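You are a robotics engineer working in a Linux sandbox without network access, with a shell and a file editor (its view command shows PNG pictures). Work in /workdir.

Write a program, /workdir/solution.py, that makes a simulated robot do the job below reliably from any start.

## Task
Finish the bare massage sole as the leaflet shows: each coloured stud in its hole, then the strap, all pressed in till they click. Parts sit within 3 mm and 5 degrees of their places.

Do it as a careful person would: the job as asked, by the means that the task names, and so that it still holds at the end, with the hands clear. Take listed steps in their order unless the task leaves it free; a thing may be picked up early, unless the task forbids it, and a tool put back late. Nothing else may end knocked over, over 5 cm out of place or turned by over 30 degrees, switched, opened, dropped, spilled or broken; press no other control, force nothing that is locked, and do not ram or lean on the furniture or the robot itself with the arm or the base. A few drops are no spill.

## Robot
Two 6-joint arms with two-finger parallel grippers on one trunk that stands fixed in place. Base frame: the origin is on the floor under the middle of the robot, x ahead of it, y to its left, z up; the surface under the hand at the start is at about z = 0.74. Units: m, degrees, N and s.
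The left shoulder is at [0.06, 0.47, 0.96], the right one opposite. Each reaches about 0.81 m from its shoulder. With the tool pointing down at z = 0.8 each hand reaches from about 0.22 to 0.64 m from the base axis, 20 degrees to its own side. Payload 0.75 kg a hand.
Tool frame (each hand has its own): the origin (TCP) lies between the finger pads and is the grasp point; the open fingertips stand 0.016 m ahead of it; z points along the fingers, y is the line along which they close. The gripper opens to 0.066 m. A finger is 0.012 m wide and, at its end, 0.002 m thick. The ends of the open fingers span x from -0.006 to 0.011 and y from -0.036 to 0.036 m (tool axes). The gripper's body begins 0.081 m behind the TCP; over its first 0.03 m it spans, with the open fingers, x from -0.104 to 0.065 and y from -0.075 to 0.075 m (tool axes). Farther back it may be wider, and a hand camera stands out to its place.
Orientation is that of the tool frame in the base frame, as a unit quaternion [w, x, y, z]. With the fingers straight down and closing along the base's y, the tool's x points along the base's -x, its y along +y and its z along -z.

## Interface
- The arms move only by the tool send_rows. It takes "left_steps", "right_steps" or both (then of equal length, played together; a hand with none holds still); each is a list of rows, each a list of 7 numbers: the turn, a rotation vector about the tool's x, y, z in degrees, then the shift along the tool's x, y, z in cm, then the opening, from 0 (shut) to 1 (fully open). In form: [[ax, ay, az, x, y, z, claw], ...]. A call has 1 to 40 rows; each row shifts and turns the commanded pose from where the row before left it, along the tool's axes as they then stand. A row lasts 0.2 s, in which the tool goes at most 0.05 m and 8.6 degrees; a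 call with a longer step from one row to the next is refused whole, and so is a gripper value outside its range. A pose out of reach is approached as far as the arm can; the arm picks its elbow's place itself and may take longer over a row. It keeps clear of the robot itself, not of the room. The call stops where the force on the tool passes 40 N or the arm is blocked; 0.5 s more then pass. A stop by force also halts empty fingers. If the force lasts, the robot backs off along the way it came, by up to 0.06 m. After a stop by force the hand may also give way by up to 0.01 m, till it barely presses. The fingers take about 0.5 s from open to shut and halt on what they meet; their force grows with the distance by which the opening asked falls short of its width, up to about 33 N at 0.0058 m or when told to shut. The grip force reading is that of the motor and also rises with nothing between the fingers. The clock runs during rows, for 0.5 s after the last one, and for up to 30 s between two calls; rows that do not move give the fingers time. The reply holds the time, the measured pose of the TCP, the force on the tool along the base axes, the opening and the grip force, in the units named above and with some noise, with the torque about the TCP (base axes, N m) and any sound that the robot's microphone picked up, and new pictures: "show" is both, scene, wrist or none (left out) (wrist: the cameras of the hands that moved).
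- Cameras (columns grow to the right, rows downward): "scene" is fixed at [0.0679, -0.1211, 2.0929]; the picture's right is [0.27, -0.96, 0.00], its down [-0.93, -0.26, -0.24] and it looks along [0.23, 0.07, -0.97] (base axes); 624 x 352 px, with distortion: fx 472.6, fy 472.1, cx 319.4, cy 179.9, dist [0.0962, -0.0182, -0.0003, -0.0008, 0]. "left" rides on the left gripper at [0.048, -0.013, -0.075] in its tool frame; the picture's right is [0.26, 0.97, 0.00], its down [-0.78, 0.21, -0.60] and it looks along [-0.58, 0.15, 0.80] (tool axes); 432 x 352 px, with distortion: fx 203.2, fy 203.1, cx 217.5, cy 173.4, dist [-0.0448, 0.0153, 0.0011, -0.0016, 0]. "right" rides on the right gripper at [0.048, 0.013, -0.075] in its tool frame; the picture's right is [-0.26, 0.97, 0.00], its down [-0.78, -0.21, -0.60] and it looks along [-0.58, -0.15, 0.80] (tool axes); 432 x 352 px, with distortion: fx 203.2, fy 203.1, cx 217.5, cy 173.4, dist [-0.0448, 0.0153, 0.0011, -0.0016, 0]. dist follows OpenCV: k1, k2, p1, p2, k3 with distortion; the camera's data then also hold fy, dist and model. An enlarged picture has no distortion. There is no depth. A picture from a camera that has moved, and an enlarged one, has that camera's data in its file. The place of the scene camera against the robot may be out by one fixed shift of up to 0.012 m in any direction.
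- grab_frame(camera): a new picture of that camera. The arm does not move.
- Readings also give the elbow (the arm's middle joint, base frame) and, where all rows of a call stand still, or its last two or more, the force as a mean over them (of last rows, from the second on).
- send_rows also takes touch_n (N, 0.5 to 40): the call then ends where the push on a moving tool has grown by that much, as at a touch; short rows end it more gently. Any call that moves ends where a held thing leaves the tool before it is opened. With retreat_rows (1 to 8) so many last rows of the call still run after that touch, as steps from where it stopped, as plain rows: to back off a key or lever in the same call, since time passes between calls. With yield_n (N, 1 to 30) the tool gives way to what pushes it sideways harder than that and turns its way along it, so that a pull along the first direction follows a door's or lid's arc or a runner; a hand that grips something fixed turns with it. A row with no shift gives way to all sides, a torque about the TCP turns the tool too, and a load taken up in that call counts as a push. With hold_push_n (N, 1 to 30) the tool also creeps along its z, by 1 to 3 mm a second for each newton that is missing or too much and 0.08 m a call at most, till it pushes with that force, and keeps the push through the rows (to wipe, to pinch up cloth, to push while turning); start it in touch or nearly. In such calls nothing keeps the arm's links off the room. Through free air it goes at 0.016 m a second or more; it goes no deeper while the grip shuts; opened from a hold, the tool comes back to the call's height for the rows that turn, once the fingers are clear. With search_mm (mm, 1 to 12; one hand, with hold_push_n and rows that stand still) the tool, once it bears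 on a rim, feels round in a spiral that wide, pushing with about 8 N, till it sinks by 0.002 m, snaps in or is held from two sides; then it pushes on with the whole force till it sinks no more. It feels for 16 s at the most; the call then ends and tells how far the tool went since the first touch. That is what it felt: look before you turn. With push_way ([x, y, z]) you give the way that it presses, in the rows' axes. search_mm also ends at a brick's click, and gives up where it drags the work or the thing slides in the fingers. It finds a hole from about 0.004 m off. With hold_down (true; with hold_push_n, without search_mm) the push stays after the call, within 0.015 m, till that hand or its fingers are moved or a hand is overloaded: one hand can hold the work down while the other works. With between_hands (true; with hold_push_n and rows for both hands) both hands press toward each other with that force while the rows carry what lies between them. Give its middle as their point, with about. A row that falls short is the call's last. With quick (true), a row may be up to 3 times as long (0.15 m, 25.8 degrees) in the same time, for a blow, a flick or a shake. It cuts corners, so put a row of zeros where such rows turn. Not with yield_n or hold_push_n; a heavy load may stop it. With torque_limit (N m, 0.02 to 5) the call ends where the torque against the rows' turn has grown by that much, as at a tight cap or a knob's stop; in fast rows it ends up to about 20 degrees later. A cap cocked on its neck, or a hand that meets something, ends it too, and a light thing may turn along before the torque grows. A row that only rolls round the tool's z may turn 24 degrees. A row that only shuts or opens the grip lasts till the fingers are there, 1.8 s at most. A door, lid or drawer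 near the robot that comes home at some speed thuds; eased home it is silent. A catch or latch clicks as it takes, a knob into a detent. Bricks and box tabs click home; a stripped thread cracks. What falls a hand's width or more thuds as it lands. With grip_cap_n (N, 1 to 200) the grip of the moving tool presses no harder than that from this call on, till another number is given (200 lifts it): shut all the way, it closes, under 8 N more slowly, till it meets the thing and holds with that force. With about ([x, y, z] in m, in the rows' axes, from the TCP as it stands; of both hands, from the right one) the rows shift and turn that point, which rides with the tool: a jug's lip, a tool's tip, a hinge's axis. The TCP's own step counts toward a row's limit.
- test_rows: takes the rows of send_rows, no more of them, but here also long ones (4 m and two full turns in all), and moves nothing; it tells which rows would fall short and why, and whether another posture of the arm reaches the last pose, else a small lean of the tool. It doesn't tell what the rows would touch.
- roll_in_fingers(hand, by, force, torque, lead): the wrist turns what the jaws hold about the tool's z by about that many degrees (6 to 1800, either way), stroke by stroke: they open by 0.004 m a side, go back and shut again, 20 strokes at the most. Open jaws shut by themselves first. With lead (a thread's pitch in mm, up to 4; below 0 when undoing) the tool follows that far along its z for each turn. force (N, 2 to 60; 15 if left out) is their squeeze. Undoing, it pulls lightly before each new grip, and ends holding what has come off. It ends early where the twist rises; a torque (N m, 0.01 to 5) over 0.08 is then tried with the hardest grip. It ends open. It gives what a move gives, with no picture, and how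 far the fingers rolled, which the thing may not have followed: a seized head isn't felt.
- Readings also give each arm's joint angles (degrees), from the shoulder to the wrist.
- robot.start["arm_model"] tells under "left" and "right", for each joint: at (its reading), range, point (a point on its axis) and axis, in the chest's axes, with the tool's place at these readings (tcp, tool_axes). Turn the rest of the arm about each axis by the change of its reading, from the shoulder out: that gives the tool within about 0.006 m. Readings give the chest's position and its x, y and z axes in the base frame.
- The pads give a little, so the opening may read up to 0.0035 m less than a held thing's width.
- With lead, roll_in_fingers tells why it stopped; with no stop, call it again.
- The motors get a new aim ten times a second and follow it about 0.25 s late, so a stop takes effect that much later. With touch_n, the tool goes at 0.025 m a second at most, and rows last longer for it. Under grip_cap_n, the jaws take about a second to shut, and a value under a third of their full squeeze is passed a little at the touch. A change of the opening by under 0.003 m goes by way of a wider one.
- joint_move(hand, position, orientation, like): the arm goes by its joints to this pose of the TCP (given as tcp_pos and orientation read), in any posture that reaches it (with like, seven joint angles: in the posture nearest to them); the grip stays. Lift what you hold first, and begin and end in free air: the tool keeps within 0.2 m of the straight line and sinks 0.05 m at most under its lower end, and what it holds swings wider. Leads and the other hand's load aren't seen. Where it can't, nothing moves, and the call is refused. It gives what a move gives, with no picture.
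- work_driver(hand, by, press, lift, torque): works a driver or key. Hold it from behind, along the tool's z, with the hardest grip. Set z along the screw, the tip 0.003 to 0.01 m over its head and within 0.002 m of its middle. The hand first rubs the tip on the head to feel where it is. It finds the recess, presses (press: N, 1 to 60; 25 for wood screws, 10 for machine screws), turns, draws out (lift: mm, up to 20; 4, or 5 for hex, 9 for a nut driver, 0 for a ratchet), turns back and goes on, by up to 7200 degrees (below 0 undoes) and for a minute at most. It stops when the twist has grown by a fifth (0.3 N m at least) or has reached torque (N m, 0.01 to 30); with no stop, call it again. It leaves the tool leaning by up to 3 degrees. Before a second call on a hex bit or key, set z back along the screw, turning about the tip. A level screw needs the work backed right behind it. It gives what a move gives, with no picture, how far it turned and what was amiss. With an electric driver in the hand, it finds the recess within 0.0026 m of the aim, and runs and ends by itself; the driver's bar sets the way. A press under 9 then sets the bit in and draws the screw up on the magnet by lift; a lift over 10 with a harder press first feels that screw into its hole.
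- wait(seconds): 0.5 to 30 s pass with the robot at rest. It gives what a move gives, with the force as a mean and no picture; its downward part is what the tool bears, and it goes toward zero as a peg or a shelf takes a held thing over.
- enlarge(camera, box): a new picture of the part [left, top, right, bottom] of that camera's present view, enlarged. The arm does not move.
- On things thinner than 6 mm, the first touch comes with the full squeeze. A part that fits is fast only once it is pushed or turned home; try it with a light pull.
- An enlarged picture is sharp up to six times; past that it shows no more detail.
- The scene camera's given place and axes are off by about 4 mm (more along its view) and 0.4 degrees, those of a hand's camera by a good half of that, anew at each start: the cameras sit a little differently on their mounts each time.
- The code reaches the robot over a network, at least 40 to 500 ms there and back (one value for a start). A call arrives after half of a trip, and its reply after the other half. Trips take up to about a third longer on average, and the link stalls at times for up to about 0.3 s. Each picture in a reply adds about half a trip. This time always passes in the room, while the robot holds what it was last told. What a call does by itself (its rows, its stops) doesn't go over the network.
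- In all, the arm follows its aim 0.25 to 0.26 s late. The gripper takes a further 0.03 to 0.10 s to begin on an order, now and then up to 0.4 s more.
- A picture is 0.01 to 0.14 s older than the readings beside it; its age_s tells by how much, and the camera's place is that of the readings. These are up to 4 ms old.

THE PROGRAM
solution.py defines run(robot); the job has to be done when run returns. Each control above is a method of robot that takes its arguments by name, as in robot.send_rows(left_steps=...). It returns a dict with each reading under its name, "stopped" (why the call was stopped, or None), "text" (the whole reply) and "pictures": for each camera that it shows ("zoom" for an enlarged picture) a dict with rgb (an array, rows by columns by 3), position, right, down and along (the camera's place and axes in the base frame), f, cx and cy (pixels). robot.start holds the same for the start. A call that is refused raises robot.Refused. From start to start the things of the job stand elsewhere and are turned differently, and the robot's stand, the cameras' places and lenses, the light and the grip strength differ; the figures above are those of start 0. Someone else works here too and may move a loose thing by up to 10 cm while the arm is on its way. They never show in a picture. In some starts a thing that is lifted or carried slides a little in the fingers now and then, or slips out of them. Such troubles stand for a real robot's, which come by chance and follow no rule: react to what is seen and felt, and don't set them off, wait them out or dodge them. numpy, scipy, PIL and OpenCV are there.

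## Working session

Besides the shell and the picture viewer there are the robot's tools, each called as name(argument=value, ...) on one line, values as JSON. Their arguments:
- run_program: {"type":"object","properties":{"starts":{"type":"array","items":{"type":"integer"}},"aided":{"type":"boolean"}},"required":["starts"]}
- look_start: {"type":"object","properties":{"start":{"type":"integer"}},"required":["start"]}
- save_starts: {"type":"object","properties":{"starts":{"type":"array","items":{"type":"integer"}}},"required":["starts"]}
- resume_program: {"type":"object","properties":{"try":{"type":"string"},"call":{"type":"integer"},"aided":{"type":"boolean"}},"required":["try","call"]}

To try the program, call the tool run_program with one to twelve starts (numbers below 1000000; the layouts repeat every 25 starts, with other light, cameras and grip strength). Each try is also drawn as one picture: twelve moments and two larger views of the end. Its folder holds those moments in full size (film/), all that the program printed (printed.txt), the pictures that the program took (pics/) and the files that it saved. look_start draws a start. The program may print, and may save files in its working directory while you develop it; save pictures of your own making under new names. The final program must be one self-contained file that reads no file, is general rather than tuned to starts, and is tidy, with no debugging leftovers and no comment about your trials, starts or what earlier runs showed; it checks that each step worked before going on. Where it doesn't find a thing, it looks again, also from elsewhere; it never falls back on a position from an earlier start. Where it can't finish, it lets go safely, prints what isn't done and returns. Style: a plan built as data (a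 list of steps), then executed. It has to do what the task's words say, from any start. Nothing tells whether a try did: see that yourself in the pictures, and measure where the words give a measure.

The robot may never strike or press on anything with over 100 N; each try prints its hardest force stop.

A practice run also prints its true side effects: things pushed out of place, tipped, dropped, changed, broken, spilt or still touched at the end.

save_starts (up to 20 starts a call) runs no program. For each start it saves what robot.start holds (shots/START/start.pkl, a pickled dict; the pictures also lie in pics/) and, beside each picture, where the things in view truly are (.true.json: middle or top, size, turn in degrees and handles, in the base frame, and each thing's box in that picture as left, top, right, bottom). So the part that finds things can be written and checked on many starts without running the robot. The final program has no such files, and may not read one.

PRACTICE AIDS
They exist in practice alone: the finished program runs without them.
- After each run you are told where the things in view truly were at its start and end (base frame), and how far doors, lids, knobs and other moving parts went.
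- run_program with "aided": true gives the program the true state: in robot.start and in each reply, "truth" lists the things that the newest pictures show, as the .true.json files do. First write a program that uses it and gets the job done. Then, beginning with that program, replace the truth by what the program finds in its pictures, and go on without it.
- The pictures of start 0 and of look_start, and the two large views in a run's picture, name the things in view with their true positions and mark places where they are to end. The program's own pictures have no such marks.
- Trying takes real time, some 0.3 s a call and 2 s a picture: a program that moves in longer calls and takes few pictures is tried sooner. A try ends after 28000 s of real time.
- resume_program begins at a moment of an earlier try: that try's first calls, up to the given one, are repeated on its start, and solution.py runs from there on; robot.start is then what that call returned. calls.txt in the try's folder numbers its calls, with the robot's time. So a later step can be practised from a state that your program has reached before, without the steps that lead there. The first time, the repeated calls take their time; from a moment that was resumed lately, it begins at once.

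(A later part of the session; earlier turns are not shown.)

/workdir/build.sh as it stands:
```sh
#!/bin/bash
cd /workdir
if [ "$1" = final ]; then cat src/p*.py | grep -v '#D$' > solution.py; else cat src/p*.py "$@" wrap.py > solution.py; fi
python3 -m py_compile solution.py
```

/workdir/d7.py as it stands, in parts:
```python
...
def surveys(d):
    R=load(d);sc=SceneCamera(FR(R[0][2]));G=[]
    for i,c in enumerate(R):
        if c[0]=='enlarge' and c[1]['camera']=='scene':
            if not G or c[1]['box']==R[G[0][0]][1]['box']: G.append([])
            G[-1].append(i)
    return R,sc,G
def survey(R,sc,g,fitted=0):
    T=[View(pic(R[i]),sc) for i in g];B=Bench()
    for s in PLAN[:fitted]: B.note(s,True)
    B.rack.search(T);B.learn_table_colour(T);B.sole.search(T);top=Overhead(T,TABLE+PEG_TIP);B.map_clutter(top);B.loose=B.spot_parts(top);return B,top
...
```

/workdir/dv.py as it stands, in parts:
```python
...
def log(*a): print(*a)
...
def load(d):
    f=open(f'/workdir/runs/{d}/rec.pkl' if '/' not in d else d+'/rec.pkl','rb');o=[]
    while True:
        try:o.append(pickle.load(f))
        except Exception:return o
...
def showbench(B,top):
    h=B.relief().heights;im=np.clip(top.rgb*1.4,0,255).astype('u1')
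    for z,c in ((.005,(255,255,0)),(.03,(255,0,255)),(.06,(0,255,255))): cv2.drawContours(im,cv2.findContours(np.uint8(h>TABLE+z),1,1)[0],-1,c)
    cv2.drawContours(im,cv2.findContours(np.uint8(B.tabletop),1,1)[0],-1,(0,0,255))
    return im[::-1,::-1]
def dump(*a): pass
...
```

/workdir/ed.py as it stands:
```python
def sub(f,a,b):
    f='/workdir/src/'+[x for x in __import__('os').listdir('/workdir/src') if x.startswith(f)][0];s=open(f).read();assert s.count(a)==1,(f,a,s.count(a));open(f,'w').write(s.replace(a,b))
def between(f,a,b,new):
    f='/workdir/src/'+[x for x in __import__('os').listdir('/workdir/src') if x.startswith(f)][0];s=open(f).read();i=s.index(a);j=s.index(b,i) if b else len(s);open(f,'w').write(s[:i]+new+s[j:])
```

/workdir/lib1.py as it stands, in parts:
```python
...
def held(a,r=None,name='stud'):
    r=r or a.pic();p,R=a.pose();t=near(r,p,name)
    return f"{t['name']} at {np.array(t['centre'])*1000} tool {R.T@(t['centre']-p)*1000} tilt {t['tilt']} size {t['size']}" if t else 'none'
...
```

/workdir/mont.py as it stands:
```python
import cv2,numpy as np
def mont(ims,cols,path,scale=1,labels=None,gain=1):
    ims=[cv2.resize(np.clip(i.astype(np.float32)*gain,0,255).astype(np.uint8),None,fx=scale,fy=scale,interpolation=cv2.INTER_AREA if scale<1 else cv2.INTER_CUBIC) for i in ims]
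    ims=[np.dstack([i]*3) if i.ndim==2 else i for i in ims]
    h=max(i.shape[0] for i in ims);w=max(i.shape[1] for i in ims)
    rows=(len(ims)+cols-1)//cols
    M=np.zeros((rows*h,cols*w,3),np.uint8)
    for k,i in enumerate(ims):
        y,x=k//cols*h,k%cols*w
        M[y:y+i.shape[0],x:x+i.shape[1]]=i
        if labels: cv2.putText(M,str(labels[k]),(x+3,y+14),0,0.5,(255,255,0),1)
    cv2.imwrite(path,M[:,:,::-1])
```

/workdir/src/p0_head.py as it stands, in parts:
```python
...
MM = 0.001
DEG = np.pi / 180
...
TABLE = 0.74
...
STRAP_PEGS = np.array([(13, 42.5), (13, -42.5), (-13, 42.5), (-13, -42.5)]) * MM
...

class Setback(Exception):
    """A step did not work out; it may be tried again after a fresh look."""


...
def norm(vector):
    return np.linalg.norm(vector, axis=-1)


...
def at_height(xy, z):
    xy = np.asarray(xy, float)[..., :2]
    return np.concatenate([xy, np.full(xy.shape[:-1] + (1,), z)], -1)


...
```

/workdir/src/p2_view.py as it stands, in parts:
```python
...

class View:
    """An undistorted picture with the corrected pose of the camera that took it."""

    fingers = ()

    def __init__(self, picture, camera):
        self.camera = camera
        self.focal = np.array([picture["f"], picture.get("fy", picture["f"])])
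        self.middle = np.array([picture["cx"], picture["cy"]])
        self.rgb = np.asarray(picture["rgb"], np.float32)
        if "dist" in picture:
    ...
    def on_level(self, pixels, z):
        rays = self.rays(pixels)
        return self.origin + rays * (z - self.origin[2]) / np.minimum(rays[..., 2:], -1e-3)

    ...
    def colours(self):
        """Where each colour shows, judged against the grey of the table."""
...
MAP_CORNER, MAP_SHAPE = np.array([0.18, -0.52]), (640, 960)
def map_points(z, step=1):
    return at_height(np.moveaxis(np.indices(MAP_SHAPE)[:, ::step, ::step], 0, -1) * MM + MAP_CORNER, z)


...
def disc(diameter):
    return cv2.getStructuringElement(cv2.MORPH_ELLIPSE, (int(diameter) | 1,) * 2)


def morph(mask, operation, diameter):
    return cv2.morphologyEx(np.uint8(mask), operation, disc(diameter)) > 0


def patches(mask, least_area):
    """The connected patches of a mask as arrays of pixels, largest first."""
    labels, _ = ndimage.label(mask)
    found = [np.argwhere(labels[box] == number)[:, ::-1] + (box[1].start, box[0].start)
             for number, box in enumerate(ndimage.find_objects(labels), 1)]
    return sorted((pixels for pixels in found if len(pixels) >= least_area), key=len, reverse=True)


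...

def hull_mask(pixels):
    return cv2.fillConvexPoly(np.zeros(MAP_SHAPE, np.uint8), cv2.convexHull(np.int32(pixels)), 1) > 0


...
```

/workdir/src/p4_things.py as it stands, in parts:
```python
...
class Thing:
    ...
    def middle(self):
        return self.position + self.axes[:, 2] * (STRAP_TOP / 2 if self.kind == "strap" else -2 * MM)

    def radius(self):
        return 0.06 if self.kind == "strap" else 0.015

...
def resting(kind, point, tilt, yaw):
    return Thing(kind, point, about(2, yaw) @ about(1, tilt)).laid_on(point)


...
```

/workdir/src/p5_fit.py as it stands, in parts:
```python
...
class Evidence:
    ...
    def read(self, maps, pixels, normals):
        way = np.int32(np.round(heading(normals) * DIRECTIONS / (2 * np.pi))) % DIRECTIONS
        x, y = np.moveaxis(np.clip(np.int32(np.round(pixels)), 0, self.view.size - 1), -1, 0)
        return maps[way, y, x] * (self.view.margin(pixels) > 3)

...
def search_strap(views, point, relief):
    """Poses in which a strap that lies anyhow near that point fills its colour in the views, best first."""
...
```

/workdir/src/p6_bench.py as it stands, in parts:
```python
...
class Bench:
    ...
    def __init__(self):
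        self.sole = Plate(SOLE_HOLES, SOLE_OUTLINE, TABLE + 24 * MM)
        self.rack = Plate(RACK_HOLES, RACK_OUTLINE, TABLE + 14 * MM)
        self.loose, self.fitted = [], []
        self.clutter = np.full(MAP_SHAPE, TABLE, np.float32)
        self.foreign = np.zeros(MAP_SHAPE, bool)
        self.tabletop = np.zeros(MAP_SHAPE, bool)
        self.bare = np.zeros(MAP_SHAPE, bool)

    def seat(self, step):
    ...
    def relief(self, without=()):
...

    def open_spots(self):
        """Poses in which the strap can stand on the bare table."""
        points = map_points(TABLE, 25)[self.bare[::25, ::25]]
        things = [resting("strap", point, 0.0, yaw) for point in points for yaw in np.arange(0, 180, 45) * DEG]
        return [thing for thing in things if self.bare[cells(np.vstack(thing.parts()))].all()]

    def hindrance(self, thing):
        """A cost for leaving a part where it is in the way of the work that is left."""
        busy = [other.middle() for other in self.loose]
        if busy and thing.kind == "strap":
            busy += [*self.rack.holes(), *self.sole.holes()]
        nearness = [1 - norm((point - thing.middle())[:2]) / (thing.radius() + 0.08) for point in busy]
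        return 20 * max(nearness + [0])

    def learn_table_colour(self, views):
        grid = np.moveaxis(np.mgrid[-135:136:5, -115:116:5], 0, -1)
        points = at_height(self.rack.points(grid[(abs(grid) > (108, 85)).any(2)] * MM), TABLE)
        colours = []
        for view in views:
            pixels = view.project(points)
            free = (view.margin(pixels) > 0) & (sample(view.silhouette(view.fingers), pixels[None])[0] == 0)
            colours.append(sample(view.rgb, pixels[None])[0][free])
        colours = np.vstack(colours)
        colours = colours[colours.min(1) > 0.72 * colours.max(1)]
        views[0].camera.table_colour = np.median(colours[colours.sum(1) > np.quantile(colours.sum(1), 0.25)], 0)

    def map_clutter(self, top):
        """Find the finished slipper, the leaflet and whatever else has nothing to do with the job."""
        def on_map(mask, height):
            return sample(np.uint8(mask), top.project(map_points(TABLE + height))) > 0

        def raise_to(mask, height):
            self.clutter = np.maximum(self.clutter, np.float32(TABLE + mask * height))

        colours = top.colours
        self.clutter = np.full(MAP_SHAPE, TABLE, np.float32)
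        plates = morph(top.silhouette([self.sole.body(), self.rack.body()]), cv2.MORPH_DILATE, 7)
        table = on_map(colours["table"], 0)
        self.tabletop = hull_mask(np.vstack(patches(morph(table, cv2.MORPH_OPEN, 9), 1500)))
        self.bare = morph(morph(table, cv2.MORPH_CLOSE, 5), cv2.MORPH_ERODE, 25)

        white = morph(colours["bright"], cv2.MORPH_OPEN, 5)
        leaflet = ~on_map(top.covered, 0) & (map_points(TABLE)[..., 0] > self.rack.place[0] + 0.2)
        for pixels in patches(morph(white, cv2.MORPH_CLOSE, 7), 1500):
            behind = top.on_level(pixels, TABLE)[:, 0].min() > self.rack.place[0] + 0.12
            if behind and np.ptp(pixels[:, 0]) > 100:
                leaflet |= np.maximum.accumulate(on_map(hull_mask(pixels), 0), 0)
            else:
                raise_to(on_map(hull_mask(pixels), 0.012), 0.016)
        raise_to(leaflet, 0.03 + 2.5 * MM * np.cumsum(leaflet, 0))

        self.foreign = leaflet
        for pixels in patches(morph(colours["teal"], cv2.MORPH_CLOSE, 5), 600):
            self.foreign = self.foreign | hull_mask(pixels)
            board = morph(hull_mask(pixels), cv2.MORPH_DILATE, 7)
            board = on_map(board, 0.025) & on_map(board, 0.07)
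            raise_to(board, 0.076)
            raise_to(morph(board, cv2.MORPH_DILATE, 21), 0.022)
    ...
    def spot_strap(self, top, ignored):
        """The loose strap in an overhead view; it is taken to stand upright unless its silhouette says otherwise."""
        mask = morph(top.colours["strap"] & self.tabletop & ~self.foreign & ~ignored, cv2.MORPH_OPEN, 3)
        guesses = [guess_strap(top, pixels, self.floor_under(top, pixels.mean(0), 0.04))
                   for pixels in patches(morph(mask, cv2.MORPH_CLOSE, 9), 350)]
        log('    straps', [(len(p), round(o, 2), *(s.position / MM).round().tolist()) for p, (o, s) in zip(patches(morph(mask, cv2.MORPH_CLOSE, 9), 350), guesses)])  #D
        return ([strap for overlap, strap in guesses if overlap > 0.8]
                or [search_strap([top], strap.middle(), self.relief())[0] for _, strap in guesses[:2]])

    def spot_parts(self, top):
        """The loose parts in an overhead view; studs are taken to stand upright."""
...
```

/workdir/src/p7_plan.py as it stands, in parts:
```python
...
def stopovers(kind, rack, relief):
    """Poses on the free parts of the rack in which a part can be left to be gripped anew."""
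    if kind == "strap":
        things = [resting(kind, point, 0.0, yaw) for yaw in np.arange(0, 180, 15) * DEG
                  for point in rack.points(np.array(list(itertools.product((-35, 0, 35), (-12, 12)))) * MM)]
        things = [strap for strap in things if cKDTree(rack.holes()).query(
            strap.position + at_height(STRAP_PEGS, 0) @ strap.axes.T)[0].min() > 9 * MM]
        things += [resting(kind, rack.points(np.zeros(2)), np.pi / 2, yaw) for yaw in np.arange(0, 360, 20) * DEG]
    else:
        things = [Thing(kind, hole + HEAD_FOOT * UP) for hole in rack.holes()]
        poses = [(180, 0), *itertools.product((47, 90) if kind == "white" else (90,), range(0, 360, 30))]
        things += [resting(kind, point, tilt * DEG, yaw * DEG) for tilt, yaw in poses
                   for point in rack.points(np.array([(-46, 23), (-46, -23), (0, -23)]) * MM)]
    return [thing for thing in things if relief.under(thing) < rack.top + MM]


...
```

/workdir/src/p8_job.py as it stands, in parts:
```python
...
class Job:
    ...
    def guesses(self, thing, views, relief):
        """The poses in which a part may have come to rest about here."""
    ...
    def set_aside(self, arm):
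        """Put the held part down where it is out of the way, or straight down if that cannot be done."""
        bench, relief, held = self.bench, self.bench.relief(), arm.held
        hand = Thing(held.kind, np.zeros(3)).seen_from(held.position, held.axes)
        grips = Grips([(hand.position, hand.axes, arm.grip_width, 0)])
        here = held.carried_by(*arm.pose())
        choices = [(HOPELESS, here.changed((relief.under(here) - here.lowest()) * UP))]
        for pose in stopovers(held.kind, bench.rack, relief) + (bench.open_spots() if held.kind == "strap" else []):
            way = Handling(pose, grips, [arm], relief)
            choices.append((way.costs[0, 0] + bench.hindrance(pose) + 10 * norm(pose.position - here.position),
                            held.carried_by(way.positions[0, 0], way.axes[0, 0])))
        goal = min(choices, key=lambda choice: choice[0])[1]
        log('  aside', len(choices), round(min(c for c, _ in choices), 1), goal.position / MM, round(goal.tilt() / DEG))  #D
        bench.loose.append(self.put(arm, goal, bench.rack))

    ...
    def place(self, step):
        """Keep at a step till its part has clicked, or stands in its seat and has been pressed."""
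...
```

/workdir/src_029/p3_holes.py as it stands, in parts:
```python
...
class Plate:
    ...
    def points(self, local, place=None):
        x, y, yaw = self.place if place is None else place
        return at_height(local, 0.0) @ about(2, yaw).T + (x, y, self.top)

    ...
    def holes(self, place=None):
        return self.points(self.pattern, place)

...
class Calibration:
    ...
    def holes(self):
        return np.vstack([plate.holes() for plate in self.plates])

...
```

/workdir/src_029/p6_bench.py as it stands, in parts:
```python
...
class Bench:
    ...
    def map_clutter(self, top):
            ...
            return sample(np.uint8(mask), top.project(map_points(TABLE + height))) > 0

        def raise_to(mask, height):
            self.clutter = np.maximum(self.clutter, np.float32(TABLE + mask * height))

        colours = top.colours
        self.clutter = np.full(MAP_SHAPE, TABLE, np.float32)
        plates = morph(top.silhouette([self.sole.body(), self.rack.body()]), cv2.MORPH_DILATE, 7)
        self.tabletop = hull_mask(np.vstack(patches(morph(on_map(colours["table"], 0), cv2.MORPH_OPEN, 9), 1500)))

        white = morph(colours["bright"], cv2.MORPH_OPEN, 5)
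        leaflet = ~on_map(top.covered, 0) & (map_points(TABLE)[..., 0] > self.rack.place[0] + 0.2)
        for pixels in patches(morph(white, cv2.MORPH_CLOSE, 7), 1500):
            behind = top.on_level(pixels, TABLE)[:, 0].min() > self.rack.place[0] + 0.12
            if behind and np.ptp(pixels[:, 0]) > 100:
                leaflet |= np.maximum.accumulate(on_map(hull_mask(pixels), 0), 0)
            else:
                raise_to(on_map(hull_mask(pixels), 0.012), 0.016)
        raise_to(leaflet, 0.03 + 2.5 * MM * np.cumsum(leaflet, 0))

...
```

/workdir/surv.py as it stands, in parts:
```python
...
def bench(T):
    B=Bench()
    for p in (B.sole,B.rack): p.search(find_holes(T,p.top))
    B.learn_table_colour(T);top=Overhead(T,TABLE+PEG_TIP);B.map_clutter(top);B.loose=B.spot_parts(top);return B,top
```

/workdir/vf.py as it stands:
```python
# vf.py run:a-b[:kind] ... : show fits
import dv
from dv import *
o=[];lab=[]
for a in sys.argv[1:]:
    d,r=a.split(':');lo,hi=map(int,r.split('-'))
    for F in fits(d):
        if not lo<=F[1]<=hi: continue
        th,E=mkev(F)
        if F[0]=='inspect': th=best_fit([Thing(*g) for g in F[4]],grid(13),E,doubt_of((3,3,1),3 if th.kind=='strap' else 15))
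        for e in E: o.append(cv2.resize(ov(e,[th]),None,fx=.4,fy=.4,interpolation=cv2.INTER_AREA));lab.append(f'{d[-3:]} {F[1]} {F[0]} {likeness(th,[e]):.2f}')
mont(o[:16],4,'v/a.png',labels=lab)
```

View /workdir/v/a.png

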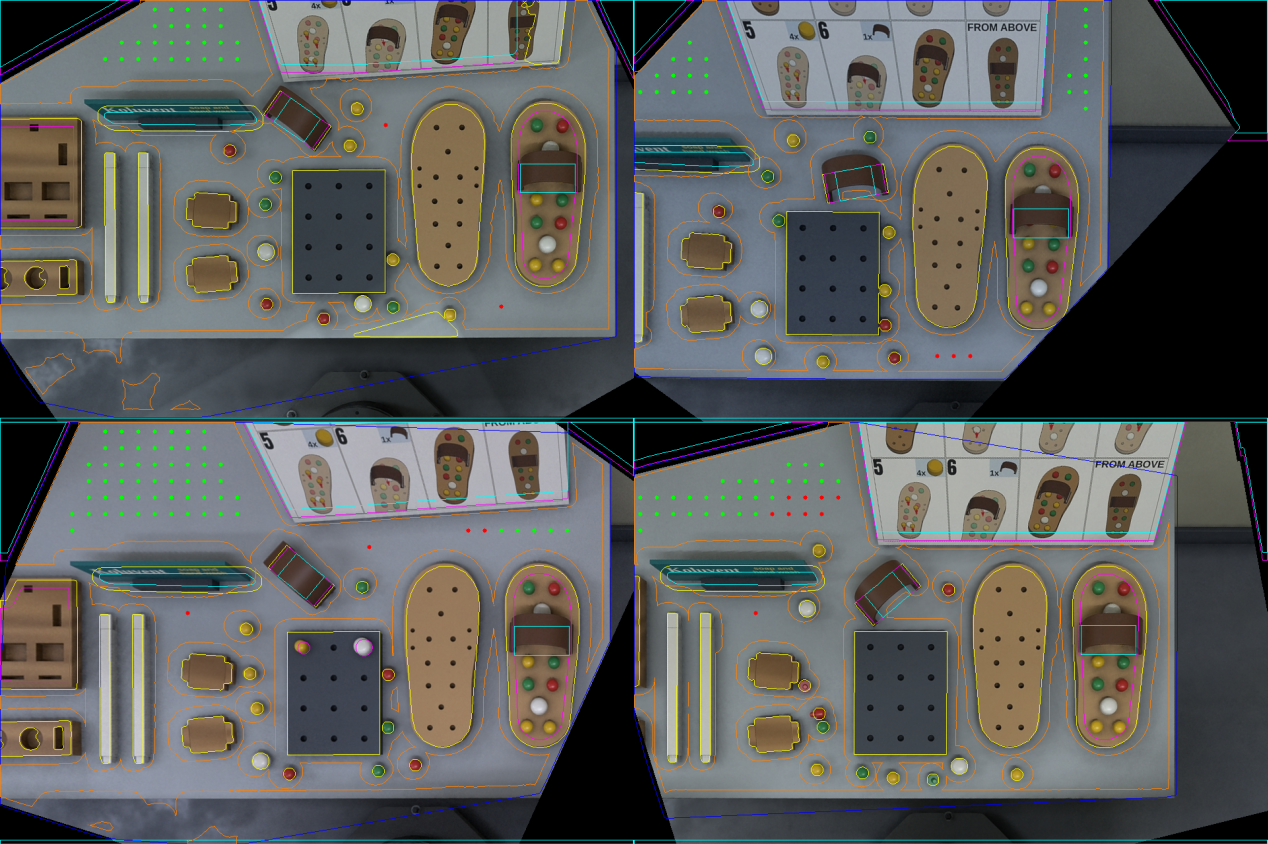

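```bash
cd /workdir && cat > /tmp/e.py <<'EOF'
from ed import *
sub('p6','''        self.bare = np.zeros(MAP_SHAPE, bool)
''','')
between('p6','''        table = on_map(colours["table"], 0)''','''        leaflet = ~on_map''','''        self.tabletop = hull_mask(np.vstack(patches(morph(on_map(colours["table"], 0), cv2.MORPH_OPEN, 9), 1500)))

        white = morph(colours["bright"] & ~bare_table(top), cv2.MORPH_OPEN, 5)
''')
sub('p2','''def hull_mask''','''def bare_table(top):
    """All that joins the table's grey without an edge in an overhead view; this takes in its glare."""
    shade = np.log(cv2.GaussianBlur(top.rgb.mean(2), (0, 0), 1.5) + 1)
    areas, count = ndimage.label(cv2.morphologyEx(shade, cv2.MORPH_GRADIENT, disc(7)) < 0.08)
    return np.r_[0, ndimage.mean(top.colours["table"], areas, np.arange(count) + 1)][areas] > 0.3


def hull_mask''')
between('p6','''    def open_spots''','''    def learn_table_colour''','''    def hindrance(self, thing):
        """A cost for leaving a part near the other loose ones, or where they may have to be gripped anew."""
        busy = [other.middle() for other in self.loose] + [self.rack.points(LYING_SPOTS).mean(0)] * bool(self.loose)
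        return sum(20 * max(1 - norm((point - thing.middle())[:2]) / (thing.radius() + 0.07), 0) ** 2 for point in busy)

''')
sub('p0','''

class Setback''','''LYING_SPOTS = np.array([(-46, 23), (-46, -23), (0, -23)]) * MM  # between the rack's holes


class Setback''')
sub('p7','''rack.points(np.array([(-46, 23), (-46, -23), (0, -23)]) * MM)]''','''rack.points(LYING_SPOTS)]''')
between('p7','''    if kind == "strap":
        things = [resting''','''        things += [resting(kind, rack''','''    def stands_firm(strap):
        pegs = strap.position + at_height(STRAP_PEGS, 0) @ strap.axes.T
        return min(*cKDTree(rack.holes()).query(pegs)[0], *map(rack.depth_inside, pegs)) > 9 * MM

    if kind == "strap":
        things = [resting(kind, point, 0.0, yaw) for yaw in np.arange(0, 180, 15) * DEG
                  for point in rack.points(np.array(list(itertools.product((-35, 0, 35, 50), (-12, 12)))) * MM)]
        things = list(filter(stands_firm, things))
''')
sub('p8',''' + (bench.open_spots() if held.kind == "strap" else []):''',''':''')
sub('p6','''        return ([strap for overlap, strap in guesses if overlap > 0.8]
                or [search_strap([top], strap.middle(), self.relief())[0] for _, strap in guesses[:2]])''','''        upright = [strap for overlap, strap in guesses if overlap > 0.85]
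        return upright or sum((search_strap([top], strap.middle(), self.relief())[:1] for _, strap in guesses[:2]), [])''')
EOF
python3 -c "exec(open('/tmp/e.py').read())"
cat > t1.py <<'EOF'
from d7 import *
import dv
dv.log=lambda *a:0
o=[]
for d in sys.argv[1:]:
    R,sc,G=surveys(d);B,top=survey(R,sc,G[2],0);im=showbench(B,top)[::-1,::-1].copy()
    m=bare_table(top);im[m]=im[m]*[.7,1,.7];im[m&top.colours['bright']]=(255,0,0)
    L=(top.rgb/sc.table_colour).max(2)[m&B.tabletop];print(d,len(B.loose),np.quantile(L,[.01,.5,.99]).round(2).tolist())
    o.append(cv2.resize(im[::-1,::-1],None,fx=.36,fy=.36,interpolation=cv2.INTER_AREA))
mont(o,4,'v/a.png')
EOF
python3 t1.py $(cd runs; ls -d 029* 030*)
```

```text
029_start128 13 [0.78, 1.01, 1.18]
029_start134 13 [0.76, 1.01, 1.19]
029_start136 13 [0.73, 1.0, 1.17]
029_start137 13 [0.78, 1.06, 1.22]
029_start138 13 [0.8, 1.04, 1.22]
029_start146 13 [0.79, 1.06, 1.27]
029_start147 13 [0.57, 1.05, 1.26]
029_start150 13 [0.78, 1.07, 1.25]
030_start301 13 [0.81, 1.06, 1.25]
030_start302 13 [0.78, 1.05, 1.24]
030_start304 13 [0.77, 1.04, 1.28]
030_start306 13 [0.8, 1.04, 1.23]
030_start310 13 [0.75, 1.03, 1.27]
030_start314 13 [0.77, 1.04, 1.23]
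030_start315 13 [0.79, 1.04, 1.18]
030_start316 13 [0.76, 1.04, 1.25]
```

View /workdir/v/a.png

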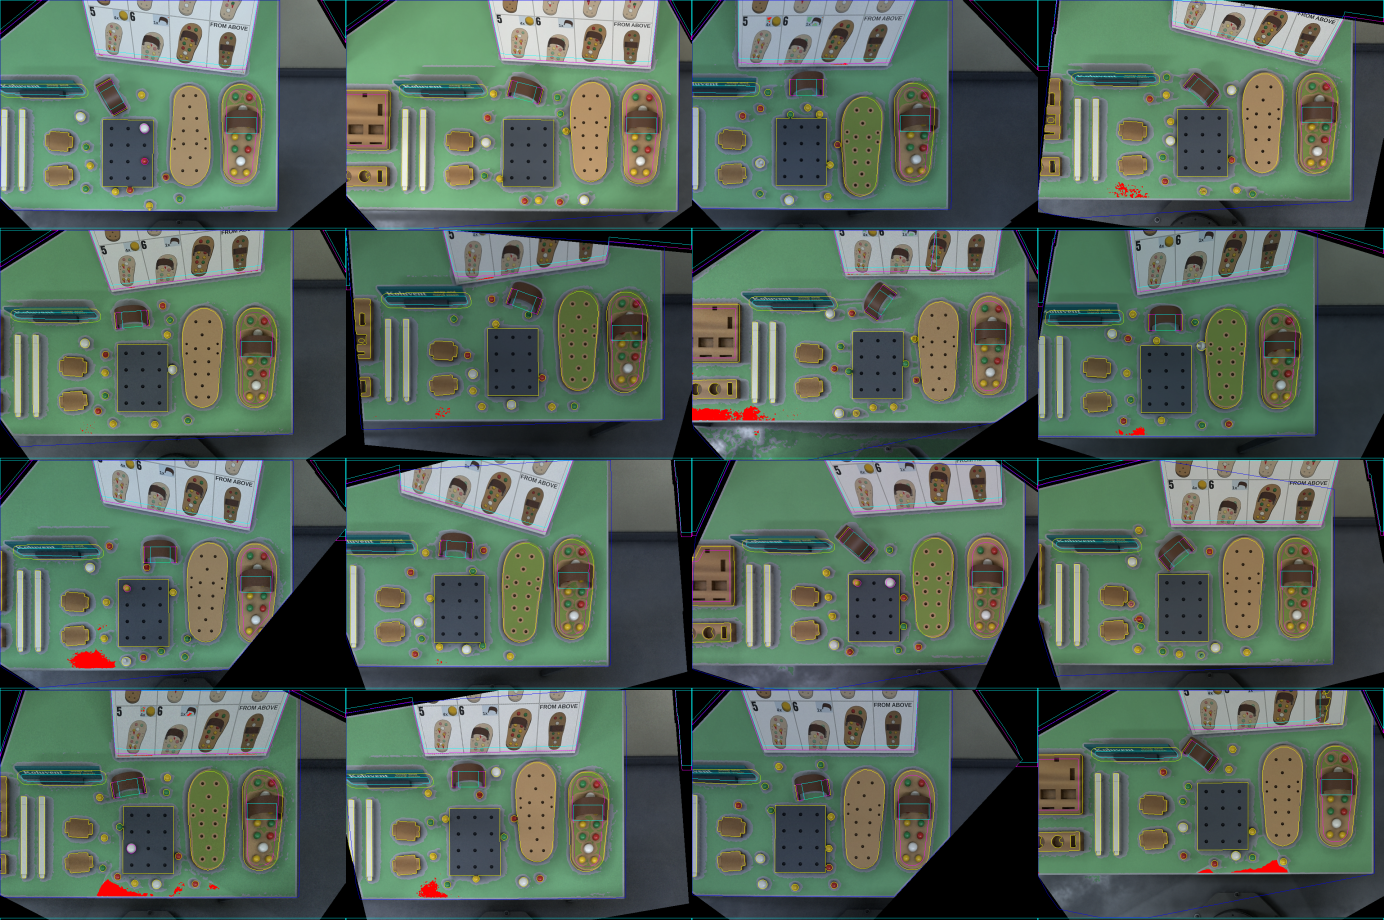

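```bash
cd /workdir && cat > /tmp/e.py <<'EOF'
from ed import *
between('p2','def bare_table','def hull_mask','')
sub('p6',''' & ~bare_table(top)''','')
EOF
python3 -c "exec(open('/tmp/e.py').read())"
cat > t1.py <<'EOF'
from d7 import *
import dv
dv.log=lambda *a:0
o=[];S={}
for d in sys.argv[1:]:
    try: R,sc,G=surveys(d);B,top=survey(R,sc,G[min(2,len(G)-1)],0)
    except Exception as e: continue
    S[d.split('start')[1]]=(top,B)
    L=(cv2.GaussianBlur(top.rgb,(0,0),1)/sc.table_colour).max(2);m=(B.clutter>TABLE+.09)&top.covered
    rails=[round(float(np.median(L[p[:,1],p[:,0]])),2) for p in patches(morph(top.colours['bright']&(B.clutter<TABLE+.02),cv2.MORPH_OPEN,5),1500)]
    print(d,m.sum(),np.quantile(L[m],[.5,.8]).round(2).tolist(),rails, (np.argwhere(m)[:,0].min()*MM+.18-B.rack.place[0]).round(3))
for t,B in S.values(): t.camera.link=None;t.camera.whole=None
pickle.dump(S,open('tops.pkl','wb'))
EOF
python3 t1.py $(cd runs; ls -d 025* 026* 027* 028* 029* 030*)
```

```text
025_start105 63991 [1.41, 1.44] [1.46, 1.46] 0.26
025_start111 67259 [1.36, 1.4] [] 0.271
025_start122 12102 [1.31, 1.38] [1.36, 1.48, 1.47, 1.37, 1.36, 1.37] 0.284
027_start100 48282 [1.41, 1.46] [1.35, 1.54] 0.269
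027_start105 63985 [1.41, 1.44] [1.46, 1.46] 0.26
027_start122 12102 [1.31, 1.38] [1.36, 1.48, 1.47, 1.37, 1.36, 1.37] 0.284
027_start126 43169 [1.46, 1.5] [1.53, 1.54, 1.34] 0.264
027_start132 56324 [1.38, 1.41] [1.53, 1.56] 0.277
027_start133 38192 [1.46, 1.51] [1.28, 1.28, 1.26, 1.56, 1.59, 1.35] 0.277
027_start142 24799 [1.36, 1.42] [1.38, 1.39, 1.37] 0.281
027_start148 25732 [1.35, 1.45] [1.49, 1.46, 1.32] 0.262
028_start105 63991 [1.41, 1.44] [1.46, 1.46] 0.26
028_start122 12102 [1.31, 1.38] [1.36, 1.48, 1.47, 1.37, 1.36, 1.37] 0.284
028_start132 56324 [1.38, 1.41] [1.53, 1.56] 0.277
028_start142 24799 [1.36, 1.42] [1.38, 1.39, 1.37] 0.281
029_start128 67742 [1.42, 1.45] [1.5, 1.47] 0.255
029_start134 66201 [1.43, 1.46] [1.49, 1.46] 0.266
029_start136 68769 [1.38, 1.41] [1.54] 0.269
029_start137 37542 [1.45, 1.5] [1.54, 1.53, 1.37] 0.252
029_start138 51847 [1.41, 1.45] [1.53, 1.51] 0.27
029_start146 29693 [1.43, 1.47] [1.51, 1.48, 1.32] 0.258
029_start147 40036 [1.33, 1.37] [1.26, 1.57, 1.54] 0.279
029_start150 51142 [1.43, 1.46] [1.57, 1.6, 1.34] 0.267
030_start301 55888 [1.54, 1.57] [1.24, 1.54, 1.56, 1.39] 0.261
030_start302 51175 [1.48, 1.5] [1.56, 1.33] 0.239
030_start304 48829 [1.41, 1.44] [1.48, 1.49, 1.3] 0.29
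030_start306 71067 [1.47, 1.49] [1.52, 1.54] 0.255
030_start310 69982 [1.38, 1.42] [1.53, 1.27, 1.51] 0.262
030_start314 62010 [1.45, 1.48] [1.53, 1.55, 1.23] 0.271
030_start315 64584 [1.45, 1.47] [1.55, 1.33] 0.272
030_start316 30454 [1.41, 1.43] [1.41, 1.47, 1.47, 1.28] 0.265ls: cannot access '026*': No such file or directory
```

```bash
cd /workdir && cat > t1.py <<'EOF'
from d7 import *
S=pickle.load(open('tops.pkl','rb'));o=[]
for k,(top,B) in S.items():
    L=(cv2.GaussianBlur(top.rgb,(0,0),1)/top.camera.table_colour).max(2);x=map_points(0)[...,0]-B.rack.place[0]
    m=morph(top.colours['table']&(x>.12)&(x<.22)&(B.clutter<TABLE+.001),cv2.MORPH_ERODE,15)
    print(k,np.quantile(L[m],[.5,.995]).round(2).tolist(),end='; ')
    if k in('122','142','148','316'):
        im=showbench(B,top)[::-1,::-1].copy();im[(L>1.12)&(L<1.22)]=(255,128,0);o.append(cv2.resize(im[::-1,::-1][:400],None,fx=.66,fy=.66,interpolation=cv2.INTER_AREA))
mont(o,2,'v/a.png')
EOF
python3 t1.py
```

```text
105 [0.99, 1.08]; 111 [0.96, 1.06]; 122 [0.98, 1.1]; 100 [1.07, 1.13]; 126 [0.99, 1.12]; 132 [0.97, 1.1]; 133 [1.03, 1.21]; 142 [0.96, 1.06]; 148 [0.99, 1.1]; 128 [0.99, 1.09]; 134 [0.97, 1.13]; 136 [0.96, 1.06]; 137 [0.99, 1.14]; 138 [0.97, 1.12]; 146 [1.01, 1.14]; 147 [1.0, 1.2]; 150 [1.0, 1.12]; 301 [1.01, 1.14]; 302 [0.99, 1.11]; 304 [1.0, 1.11]; 306 [0.98, 1.11]; 310 [0.97, 1.11]; 314 [0.96, 1.09]; 315 [1.02, 1.12]; 316 [1.0, 1.11]; 
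```

View /workdir/v/a.png

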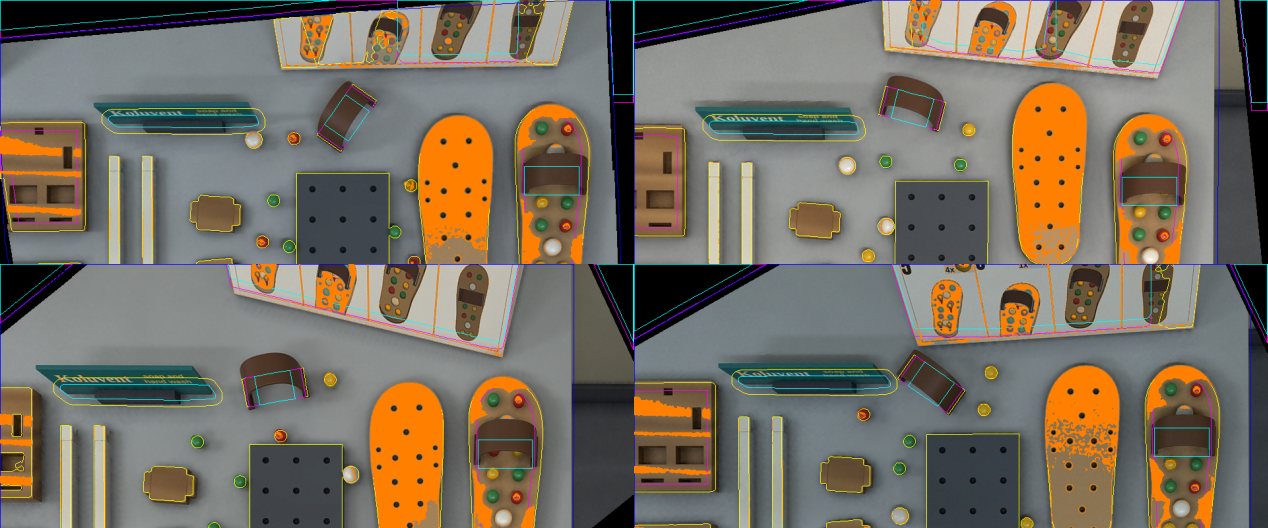

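```bash
cd /workdir && cat > /tmp/e.py <<'EOF'
from ed import *
between('p6','''        white = morph(colours["bright"]''','''        raise_to(leaflet''','''        white = patches(morph(morph(colours["bright"], cv2.MORPH_OPEN, 5), cv2.MORPH_CLOSE, 3), 1200)
        paper = [pixels for pixels in white if top.on_level(pixels, TABLE)[:, 0].min() > self.rack.place[0] + 0.15]
        for pixels in white:
            if np.median((top.rgb[pixels[:, 1], pixels[:, 0]] / top.camera.table_colour).max(1)) > BRIGHTEST_GLARE:
                raise_to(on_map(hull_mask(pixels), 0.012), 0.016)
        leaflet = ~on_map(top.covered, 0) & (map_points(TABLE)[..., 0] > self.rack.place[0] + 0.2)
        if paper:
            leaflet |= np.maximum.accumulate(on_map(hull_mask(np.vstack(paper)), 0), 0)
''')
sub('p2','''

class View:''','''BRIGHTEST_GLARE = 1.32


class View:''')
EOF
python3 -c "exec(open('/tmp/e.py').read())"
cat > t1.py <<'EOF'
from d7 import *
import dv
dv.log=lambda *a:0
S=pickle.load(open('tops.pkl','rb'));o=[]
for k,(top,B) in S.items():
    B.map_clutter(top);B.loose=[];B.loose=B.spot_parts(top);print(len(B.loose),end=' ')
    im=np.clip(top.rgb*1.4,0,255);im[B.clutter>TABLE+.01]*=(.6,1,.6);im[B.clutter>TABLE+.029]*=(1.6,.6,1)
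    o.append(cv2.resize(np.uint8(im)[::-1,::-1],None,fx=.28,fy=.28,interpolation=cv2.INTER_AREA))
mont(o,5,'v/a.png')
EOF
python3 t1.py;  python3 mkres.py 030_start315 7 && ./build.sh xr.py; sed -n 283,286p runs/030_start315/calls.txt
```

```text
13 13 13 14 13 13 13 13 13 13 13 13 13 13 13 13 13 13 13 13 13 13 13 13 13     search 16 of 16
    search 12 of 12
283 585.9 s send_rows
284 593.1 s send_rows
285 593.2 s enlarge
286 593.3 s enlarge
```

View /workdir/v/a.png

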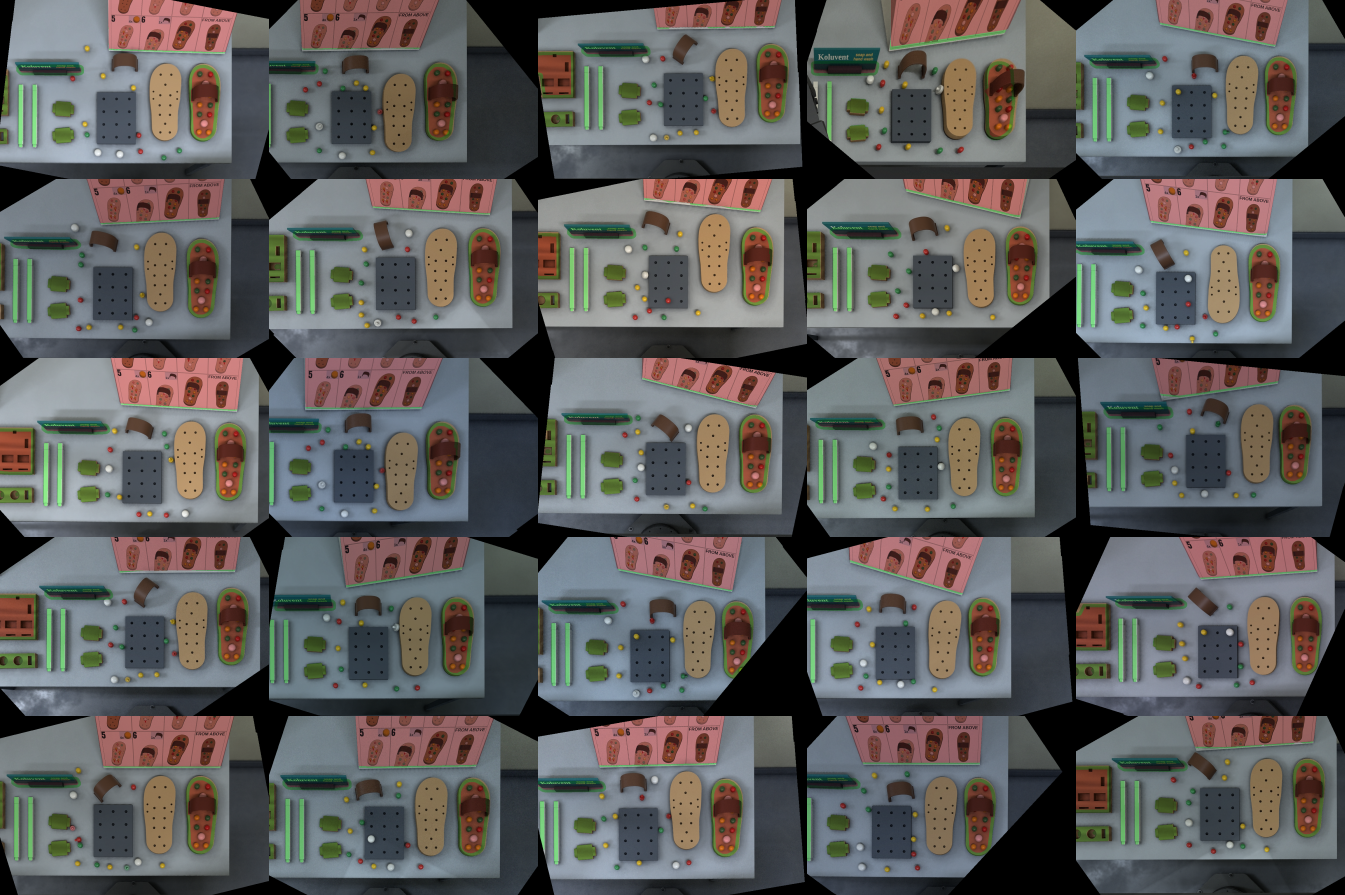

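resume_program(try="030_start315", call=284, aided=true)

```text
start 315: the program ran to its end; ended at 845 s after 111 calls; force stops 0; side effects: none; picture: runs/033_start315/film.png
truly, at the start (base frame, m): bare massage sole middle [0.462, -0.047, 0.752], turned -91.0 degrees; red stud middle [0.326, 0.049, 0.752], turned 59.0 degrees; green stud middle [0.484, 0.212, 0.752], turned 162.0 degrees; white stud middle [0.349, 0.24, 0.752], turned -83.0 degrees; yellow stud middle [0.606, 0.191, 0.752], turned -68.0 degrees; red stud middle [0.497, 0.302, 0.752], turned -103.0 degrees; green stud middle [0.612, 0.074, 0.752], turned -178.0 degrees; yellow stud middle [0.27, 0.144, 0.752], turned 38.0 degrees; red stud middle [0.277, 0.035, 0.752], turned -63.0 degrees; green stud middle [0.551, 0.229, 0.752], turned -176.0 degrees; white stud middle [0.278, 0.234, 0.752], turned 127.0 degrees; yellow stud middle [0.379, 0.05, 0.752], turned 104.0 degrees; yellow stud middle [0.467, 0.045, 0.752], turned 102.0 degrees; slipper strap middle [0.542, 0.097, 0.772], turned -81.0 degrees; finished massage slipper middle [0.46, -0.184, 0.78], turned -92.0 degrees; shelf support middle [0.342, 0.323, 0.746], turned 95.0 degrees
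truly, at the end (base frame, m): bare massage sole middle [0.461, -0.044, 0.752], turned -92.0 degrees; red stud middle [0.559, -0.031, 0.766], turned 25.0 degrees; green stud middle [0.558, -0.069, 0.766], turned 137.0 degrees; white stud middle [0.522, -0.046, 0.766], turned -19.0 degrees; yellow stud middle [0.606, 0.191, 0.752], turned -68.0 degrees; red stud middle [0.415, -0.023, 0.766], turned -147.0 degrees; green stud middle [0.414, -0.059, 0.766], turned 89.0 degrees; yellow stud middle [0.27, 0.144, 0.752], turned 38.0 degrees; red stud middle [0.484, -0.063, 0.766], turned -113.0 degrees; green stud middle [0.449, -0.023, 0.766], turned 127.0 degrees; white stud middle [0.383, -0.04, 0.766], turned 170.0 degrees; yellow stud middle [0.379, 0.05, 0.752], turned 104.0 degrees; yellow stud middle [0.467, 0.045, 0.752], turned 102.0 degrees; slipper strap middle [0.459, 0.141, 0.786], turned -88.0 degrees; shelf support middle [0.342, 0.323, 0.746], turned 95.0 degrees
Setback: the green part has slid in the fingers
None
```

```bash
cd /workdir && grep -v '\^\|search\|plate\|shift\|lower\|carry\|risen\|kept\|hover' runs/033_start315/log.txt | cut -c1-190 | head -70
```

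```text
[4] STEP ('green', (-44, -17))
[8]     straps [(4577, 0.95, 534.0, 108.0, 740.0)]
[8] survey [459.4 -46.7  -2.2] [406.7 128.4  -0.4] [('strap', 534, 108, 740), ('green', 524, 99, 754), ('yellow', 608, 188, 754), ('yellow', 381, 49, 754), ('yellow', 469, 43, 754), ('yellow
[8]   rated [(np.float64(77.2), 524, 99, 754)]
[8]   blocker strap [533.7 107.7 740. ]
[12]   inspect strap [533.6 107.5 740.6] tilt 0.2 az 14.4 like [0.75, 0.61] | true-fit [-1.5  2.5 -1.1] tilt 0 yaw -75.0
[18]     closed [ 2.2  0.  -0.5] w 0.043 32.8
[18]   aside 67 8.6 [456.8 140.1 754. ] 0
[20]   grip strap [455.5 139.2 773.1] tilt 0.7 az -0.7 like [0.73] | true-fit [-1.7  1.5 -0.6] tilt 0 yaw -90.0
[20]     moved in hand [-2.2 -0.3  0.7] [ 0.7 -1.   0.5] w 0.043 33.0
[20]     put lean 36
[23]     sunk [ 2.6 -1.   1.5] [-12.0, 8.2, 6.4]
[29]   inspect green [527.4 100.3 748.3] tilt 179.9 az -11.8 like [0.69, 0.59] | true-fit [-1.4  2.7 -0.8] tilt 180 yaw -41.0
[29]   route 15.6 left lean 50 to False [359.8 150.1 762.9] 90
[36]     closed [0.9 0.  0.5] w 0.0178 33.2
[38]   grip green [361.2 160.  785.3] tilt 113.3 az -114.4 like [0.47] | true-fit [-1.2 -0.1 -4.3] tilt 87 yaw 168.0
[38]     moved in hand [-3.   1.5 -5.1] [  1.  -23.5  -0.7] w 0.0178 32.8
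[38] SETBACK the green part has slid in the fingers
[38]   aside 46 23.8 [360.8 151.8 763.5] 180
[40]   grip green [360.8 151.2 781.9] tilt 179.6 az -163.0 like [0.51] | true-fit [-2.8 -1.2 -2.4] tilt 152 yaw -19.0
[40]     moved in hand [-0.2  0.  -0. ] [ 0.2 -0.3 -0.1] w 0.0178 33.3
[40]     put lean 26
[43]     sunk [ 2.8 -2.3  3.9] [-9.4, 6.6, 16.1]
[50]     straps [(4865, 0.96, 461.0, 139.0, 754.0)]
[50] survey [459.4 -46.7  -2.2] [406.6 128.5  -0.4] [('strap', 461, 139, 754), ('green', 363, 155, 762), ('yellow', 608, 188, 754), ('yellow', 381, 49, 754), ('yellow', 469, 43, 754), ('yell
[50]   rated [(np.float64(0.6), 363, 155, 762)]
[54]   inspect green [362.8 154.7 764.1] tilt 159.6 az -167.1 like [0.61, 0.52] | true-fit [-2.6  0.1 -0.4] tilt 160 yaw -32.0
[54]   route 13.7 left lean 35 to False [359.8 150.1 762.9] 90
[60]     closed [-0.5  0.   1.6] w 0.0173 33.6
[62]   grip green [357.7 152.9 782.3] tilt 91.3 az -119.5 like [0.54] | true-fit [-1.   1.  -0.3] tilt 91 yaw -21.0
[62]     moved in hand [ 0.3  1.2 -0.2] [ 0.5 -1.  -0.7] w 0.0171 33.3
[62]     put lean 36
[65]     sunk [ 0.9 -0.6  0.7] [-10.6, 5.7, 9.7]
[71]   inspect green [364.9 149.  763.6] tilt 91.2 az -112.8 like [0.64, 0.57] | true-fit [-1.9  0.7 -0.7] tilt 90 yaw -23.0
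[71]   route 7.8 left lean 41 to False [383.6 128.6 758.5] 0
[76]     closed [0.3 0.  1.3] w 0.0166 34.1
[78]   grip green [384.7 130.1 789.3] tilt 0.2 az -13.8 like [0.69] | true-fit [-1.7 -0.1  0.2] tilt 1 yaw 76.0
[78]     moved in hand [-0.6  0.3 -0.5] [-0.2  0.1  0.2] w 0.0166 32.6
[79]     put lean 50
[82]     sunk [ 0.9 -2.1  0.3] [-4.1, 9.7, 7.3]
[88]   inspect green [384.6 128.3 759.3] tilt 4.8 az 155.2 like [0.63, 0.61] | true-fit [-1.8  0.8 -0.8] tilt 0 yaw 76.0
[88]   route 0.4 left lean 20 to True [414.8 -62.  768.5] 0
[94]     closed [ 0.5  0.  -0.1] w 0.0166 33.5
[94]     outlook [ 0.  0. 50.] 5
[98]   grip green [414.7 -61.2 790.2] tilt 0.8 az -61.9 like [0.49] | true-fit [ 0.3  1.2 -0.7] tilt 3 yaw 90.0
[98]     moved in hand [-0.7 -0.3 -0.1] [0.  0.1 0. ] w 0.0166 33.3
[99]     put lean 20
[103]     sunk [ 0.  -1.   1.9] [2.4, -4.1, 5.7]
[104]       TEXT heard: snap
[104]     pushed [-1.9  1.9 -1.3] [-2.1, 2.7, 10.4] snap
[111]     straps [(4864, 0.96, 461.0, 139.0, 754.0)]
[111] survey [458.8 -45.5  -2.8] [406.6 128.5  -0.4] [('strap', 461, 139, 754), ('yellow', 608, 188, 754), ('yellow', 381, 49, 754), ('yellow', 469, 43, 754), ('yellow', 272, 143, 754)]
[111] real 205 cpu 57
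```

```bash
cd /workdir && cat > t1.py <<'EOF'
from d7 import *
S=pickle.load(open('tops.pkl','rb'));top,B=S['100'];print(top.origin)
B.map_clutter(top);B.loose=[];B.loose=B.spot_parts(top);print([(t.kind,t.position.round(3).tolist()) for t in B.loose])
im=showbench(B,top)[::-1,::-1].copy();cv2.drawContours(im,cv2.findContours(np.uint8(B.foreign),1,1)[0],-1,(255,0,0))
cv2.imwrite('v/b.png',im[::-1,::-1,::-1][60:,:820])
print({k:t.origin.round(2).tolist() for k,(t,B) in S.items()})
EOF
python3 t1.py; grep kept runs/033_start315/log.txt; python3 vf.py 033_start315:36-62
```

```text
[-0.2  0.4  1.5]
    straps [(5745, 0.93, 566.0, 66.0, 740.0), (640, 0.09, 512.0, -315.0, 740.0)]
[('strap', [0.566, 0.066, 0.74]), ('white', [0.535, 0.213, 0.754]), ('white', [0.508, 0.407, 0.754]), ('white', [0.502, -0.036, 0.754]), ('red', [0.521, 0.17, 0.754]), ('red', [0.284, -0.109, 0.754]), ('red', [0.294, 0.184, 0.754]), ('green', [0.566, -0.017, 0.754]), ('green', [0.281, -0.034, 0.754]), ('green', [0.352, 0.163, 0.754]), ('yellow', [0.589, 0.156, 0.754]), ('yellow', [0.515, 0.09, 0.754]), ('yellow', [0.426, 0.174, 0.754]), ('yellow', [0.296, 0.078, 0.754])]
{'105': [0.08, 0.01, 2.09], '111': [0.23, 0.29, 1.73], '122': [0.27, -0.15, 1.76], '100': [-0.15, 0.39, 1.51], '126': [0.23, -0.12, 1.71], '132': [0.26, -0.19, 1.76], '133': [0.28, -0.2, 1.74], '142': [0.23, -0.05, 1.74], '148': [0.15, -0.26, 1.67], '128': [0.2, -0.13, 1.72], '134': [0.12, -0.31, 2.04], '136': [0.17, 0.32, 1.73], '137': [0.31, -0.0, 1.72], '138': [0.27, -0.14, 1.77], '146': [0.16, -0.04, 1.66], '147': [0.23, -0.23, 1.75], '150': [0.1, 0.13, 1.74], '301': [0.21, -0.19, 1.7], '302': [0.15, 0.09, 1.71], '304': [0.25, -0.45, 1.71], '306': [0.23, -0.09, 1.76], '310': [0.18, 0.06, 1.69], '314': [0.19, -0.0, 1.73], '315':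 [0.19, -0.12, 1.69], '316': [0.28, -0.26, 1.75]}
[20]     kept/slid 0.73 0.75 [-3.6  0.1  2. ] [ 0.2 -5.   0.3]
[38]     kept/slid 0.08 0.47 [-3.   1.5 -5.1] [  1.  -23.5  -0.7]
[40]     kept/slid 0.51 0.53 [-0.4  0.3  1.1] [ 0.5  9.9 -0.3]
[62]     kept/slid 0.54 0.55 [ 1.8  0.8 -3.5] [ 0.7 -1.7 -0.9]
[78]     kept/slid 0.69 0.71 [ 0.2  0.  -2.9] [-0.1  1.4  0.2]
[98]     kept/slid 0.49 0.62 [-2.1  0.5  2.5] [ -0.1 -10.3   0. ]
```

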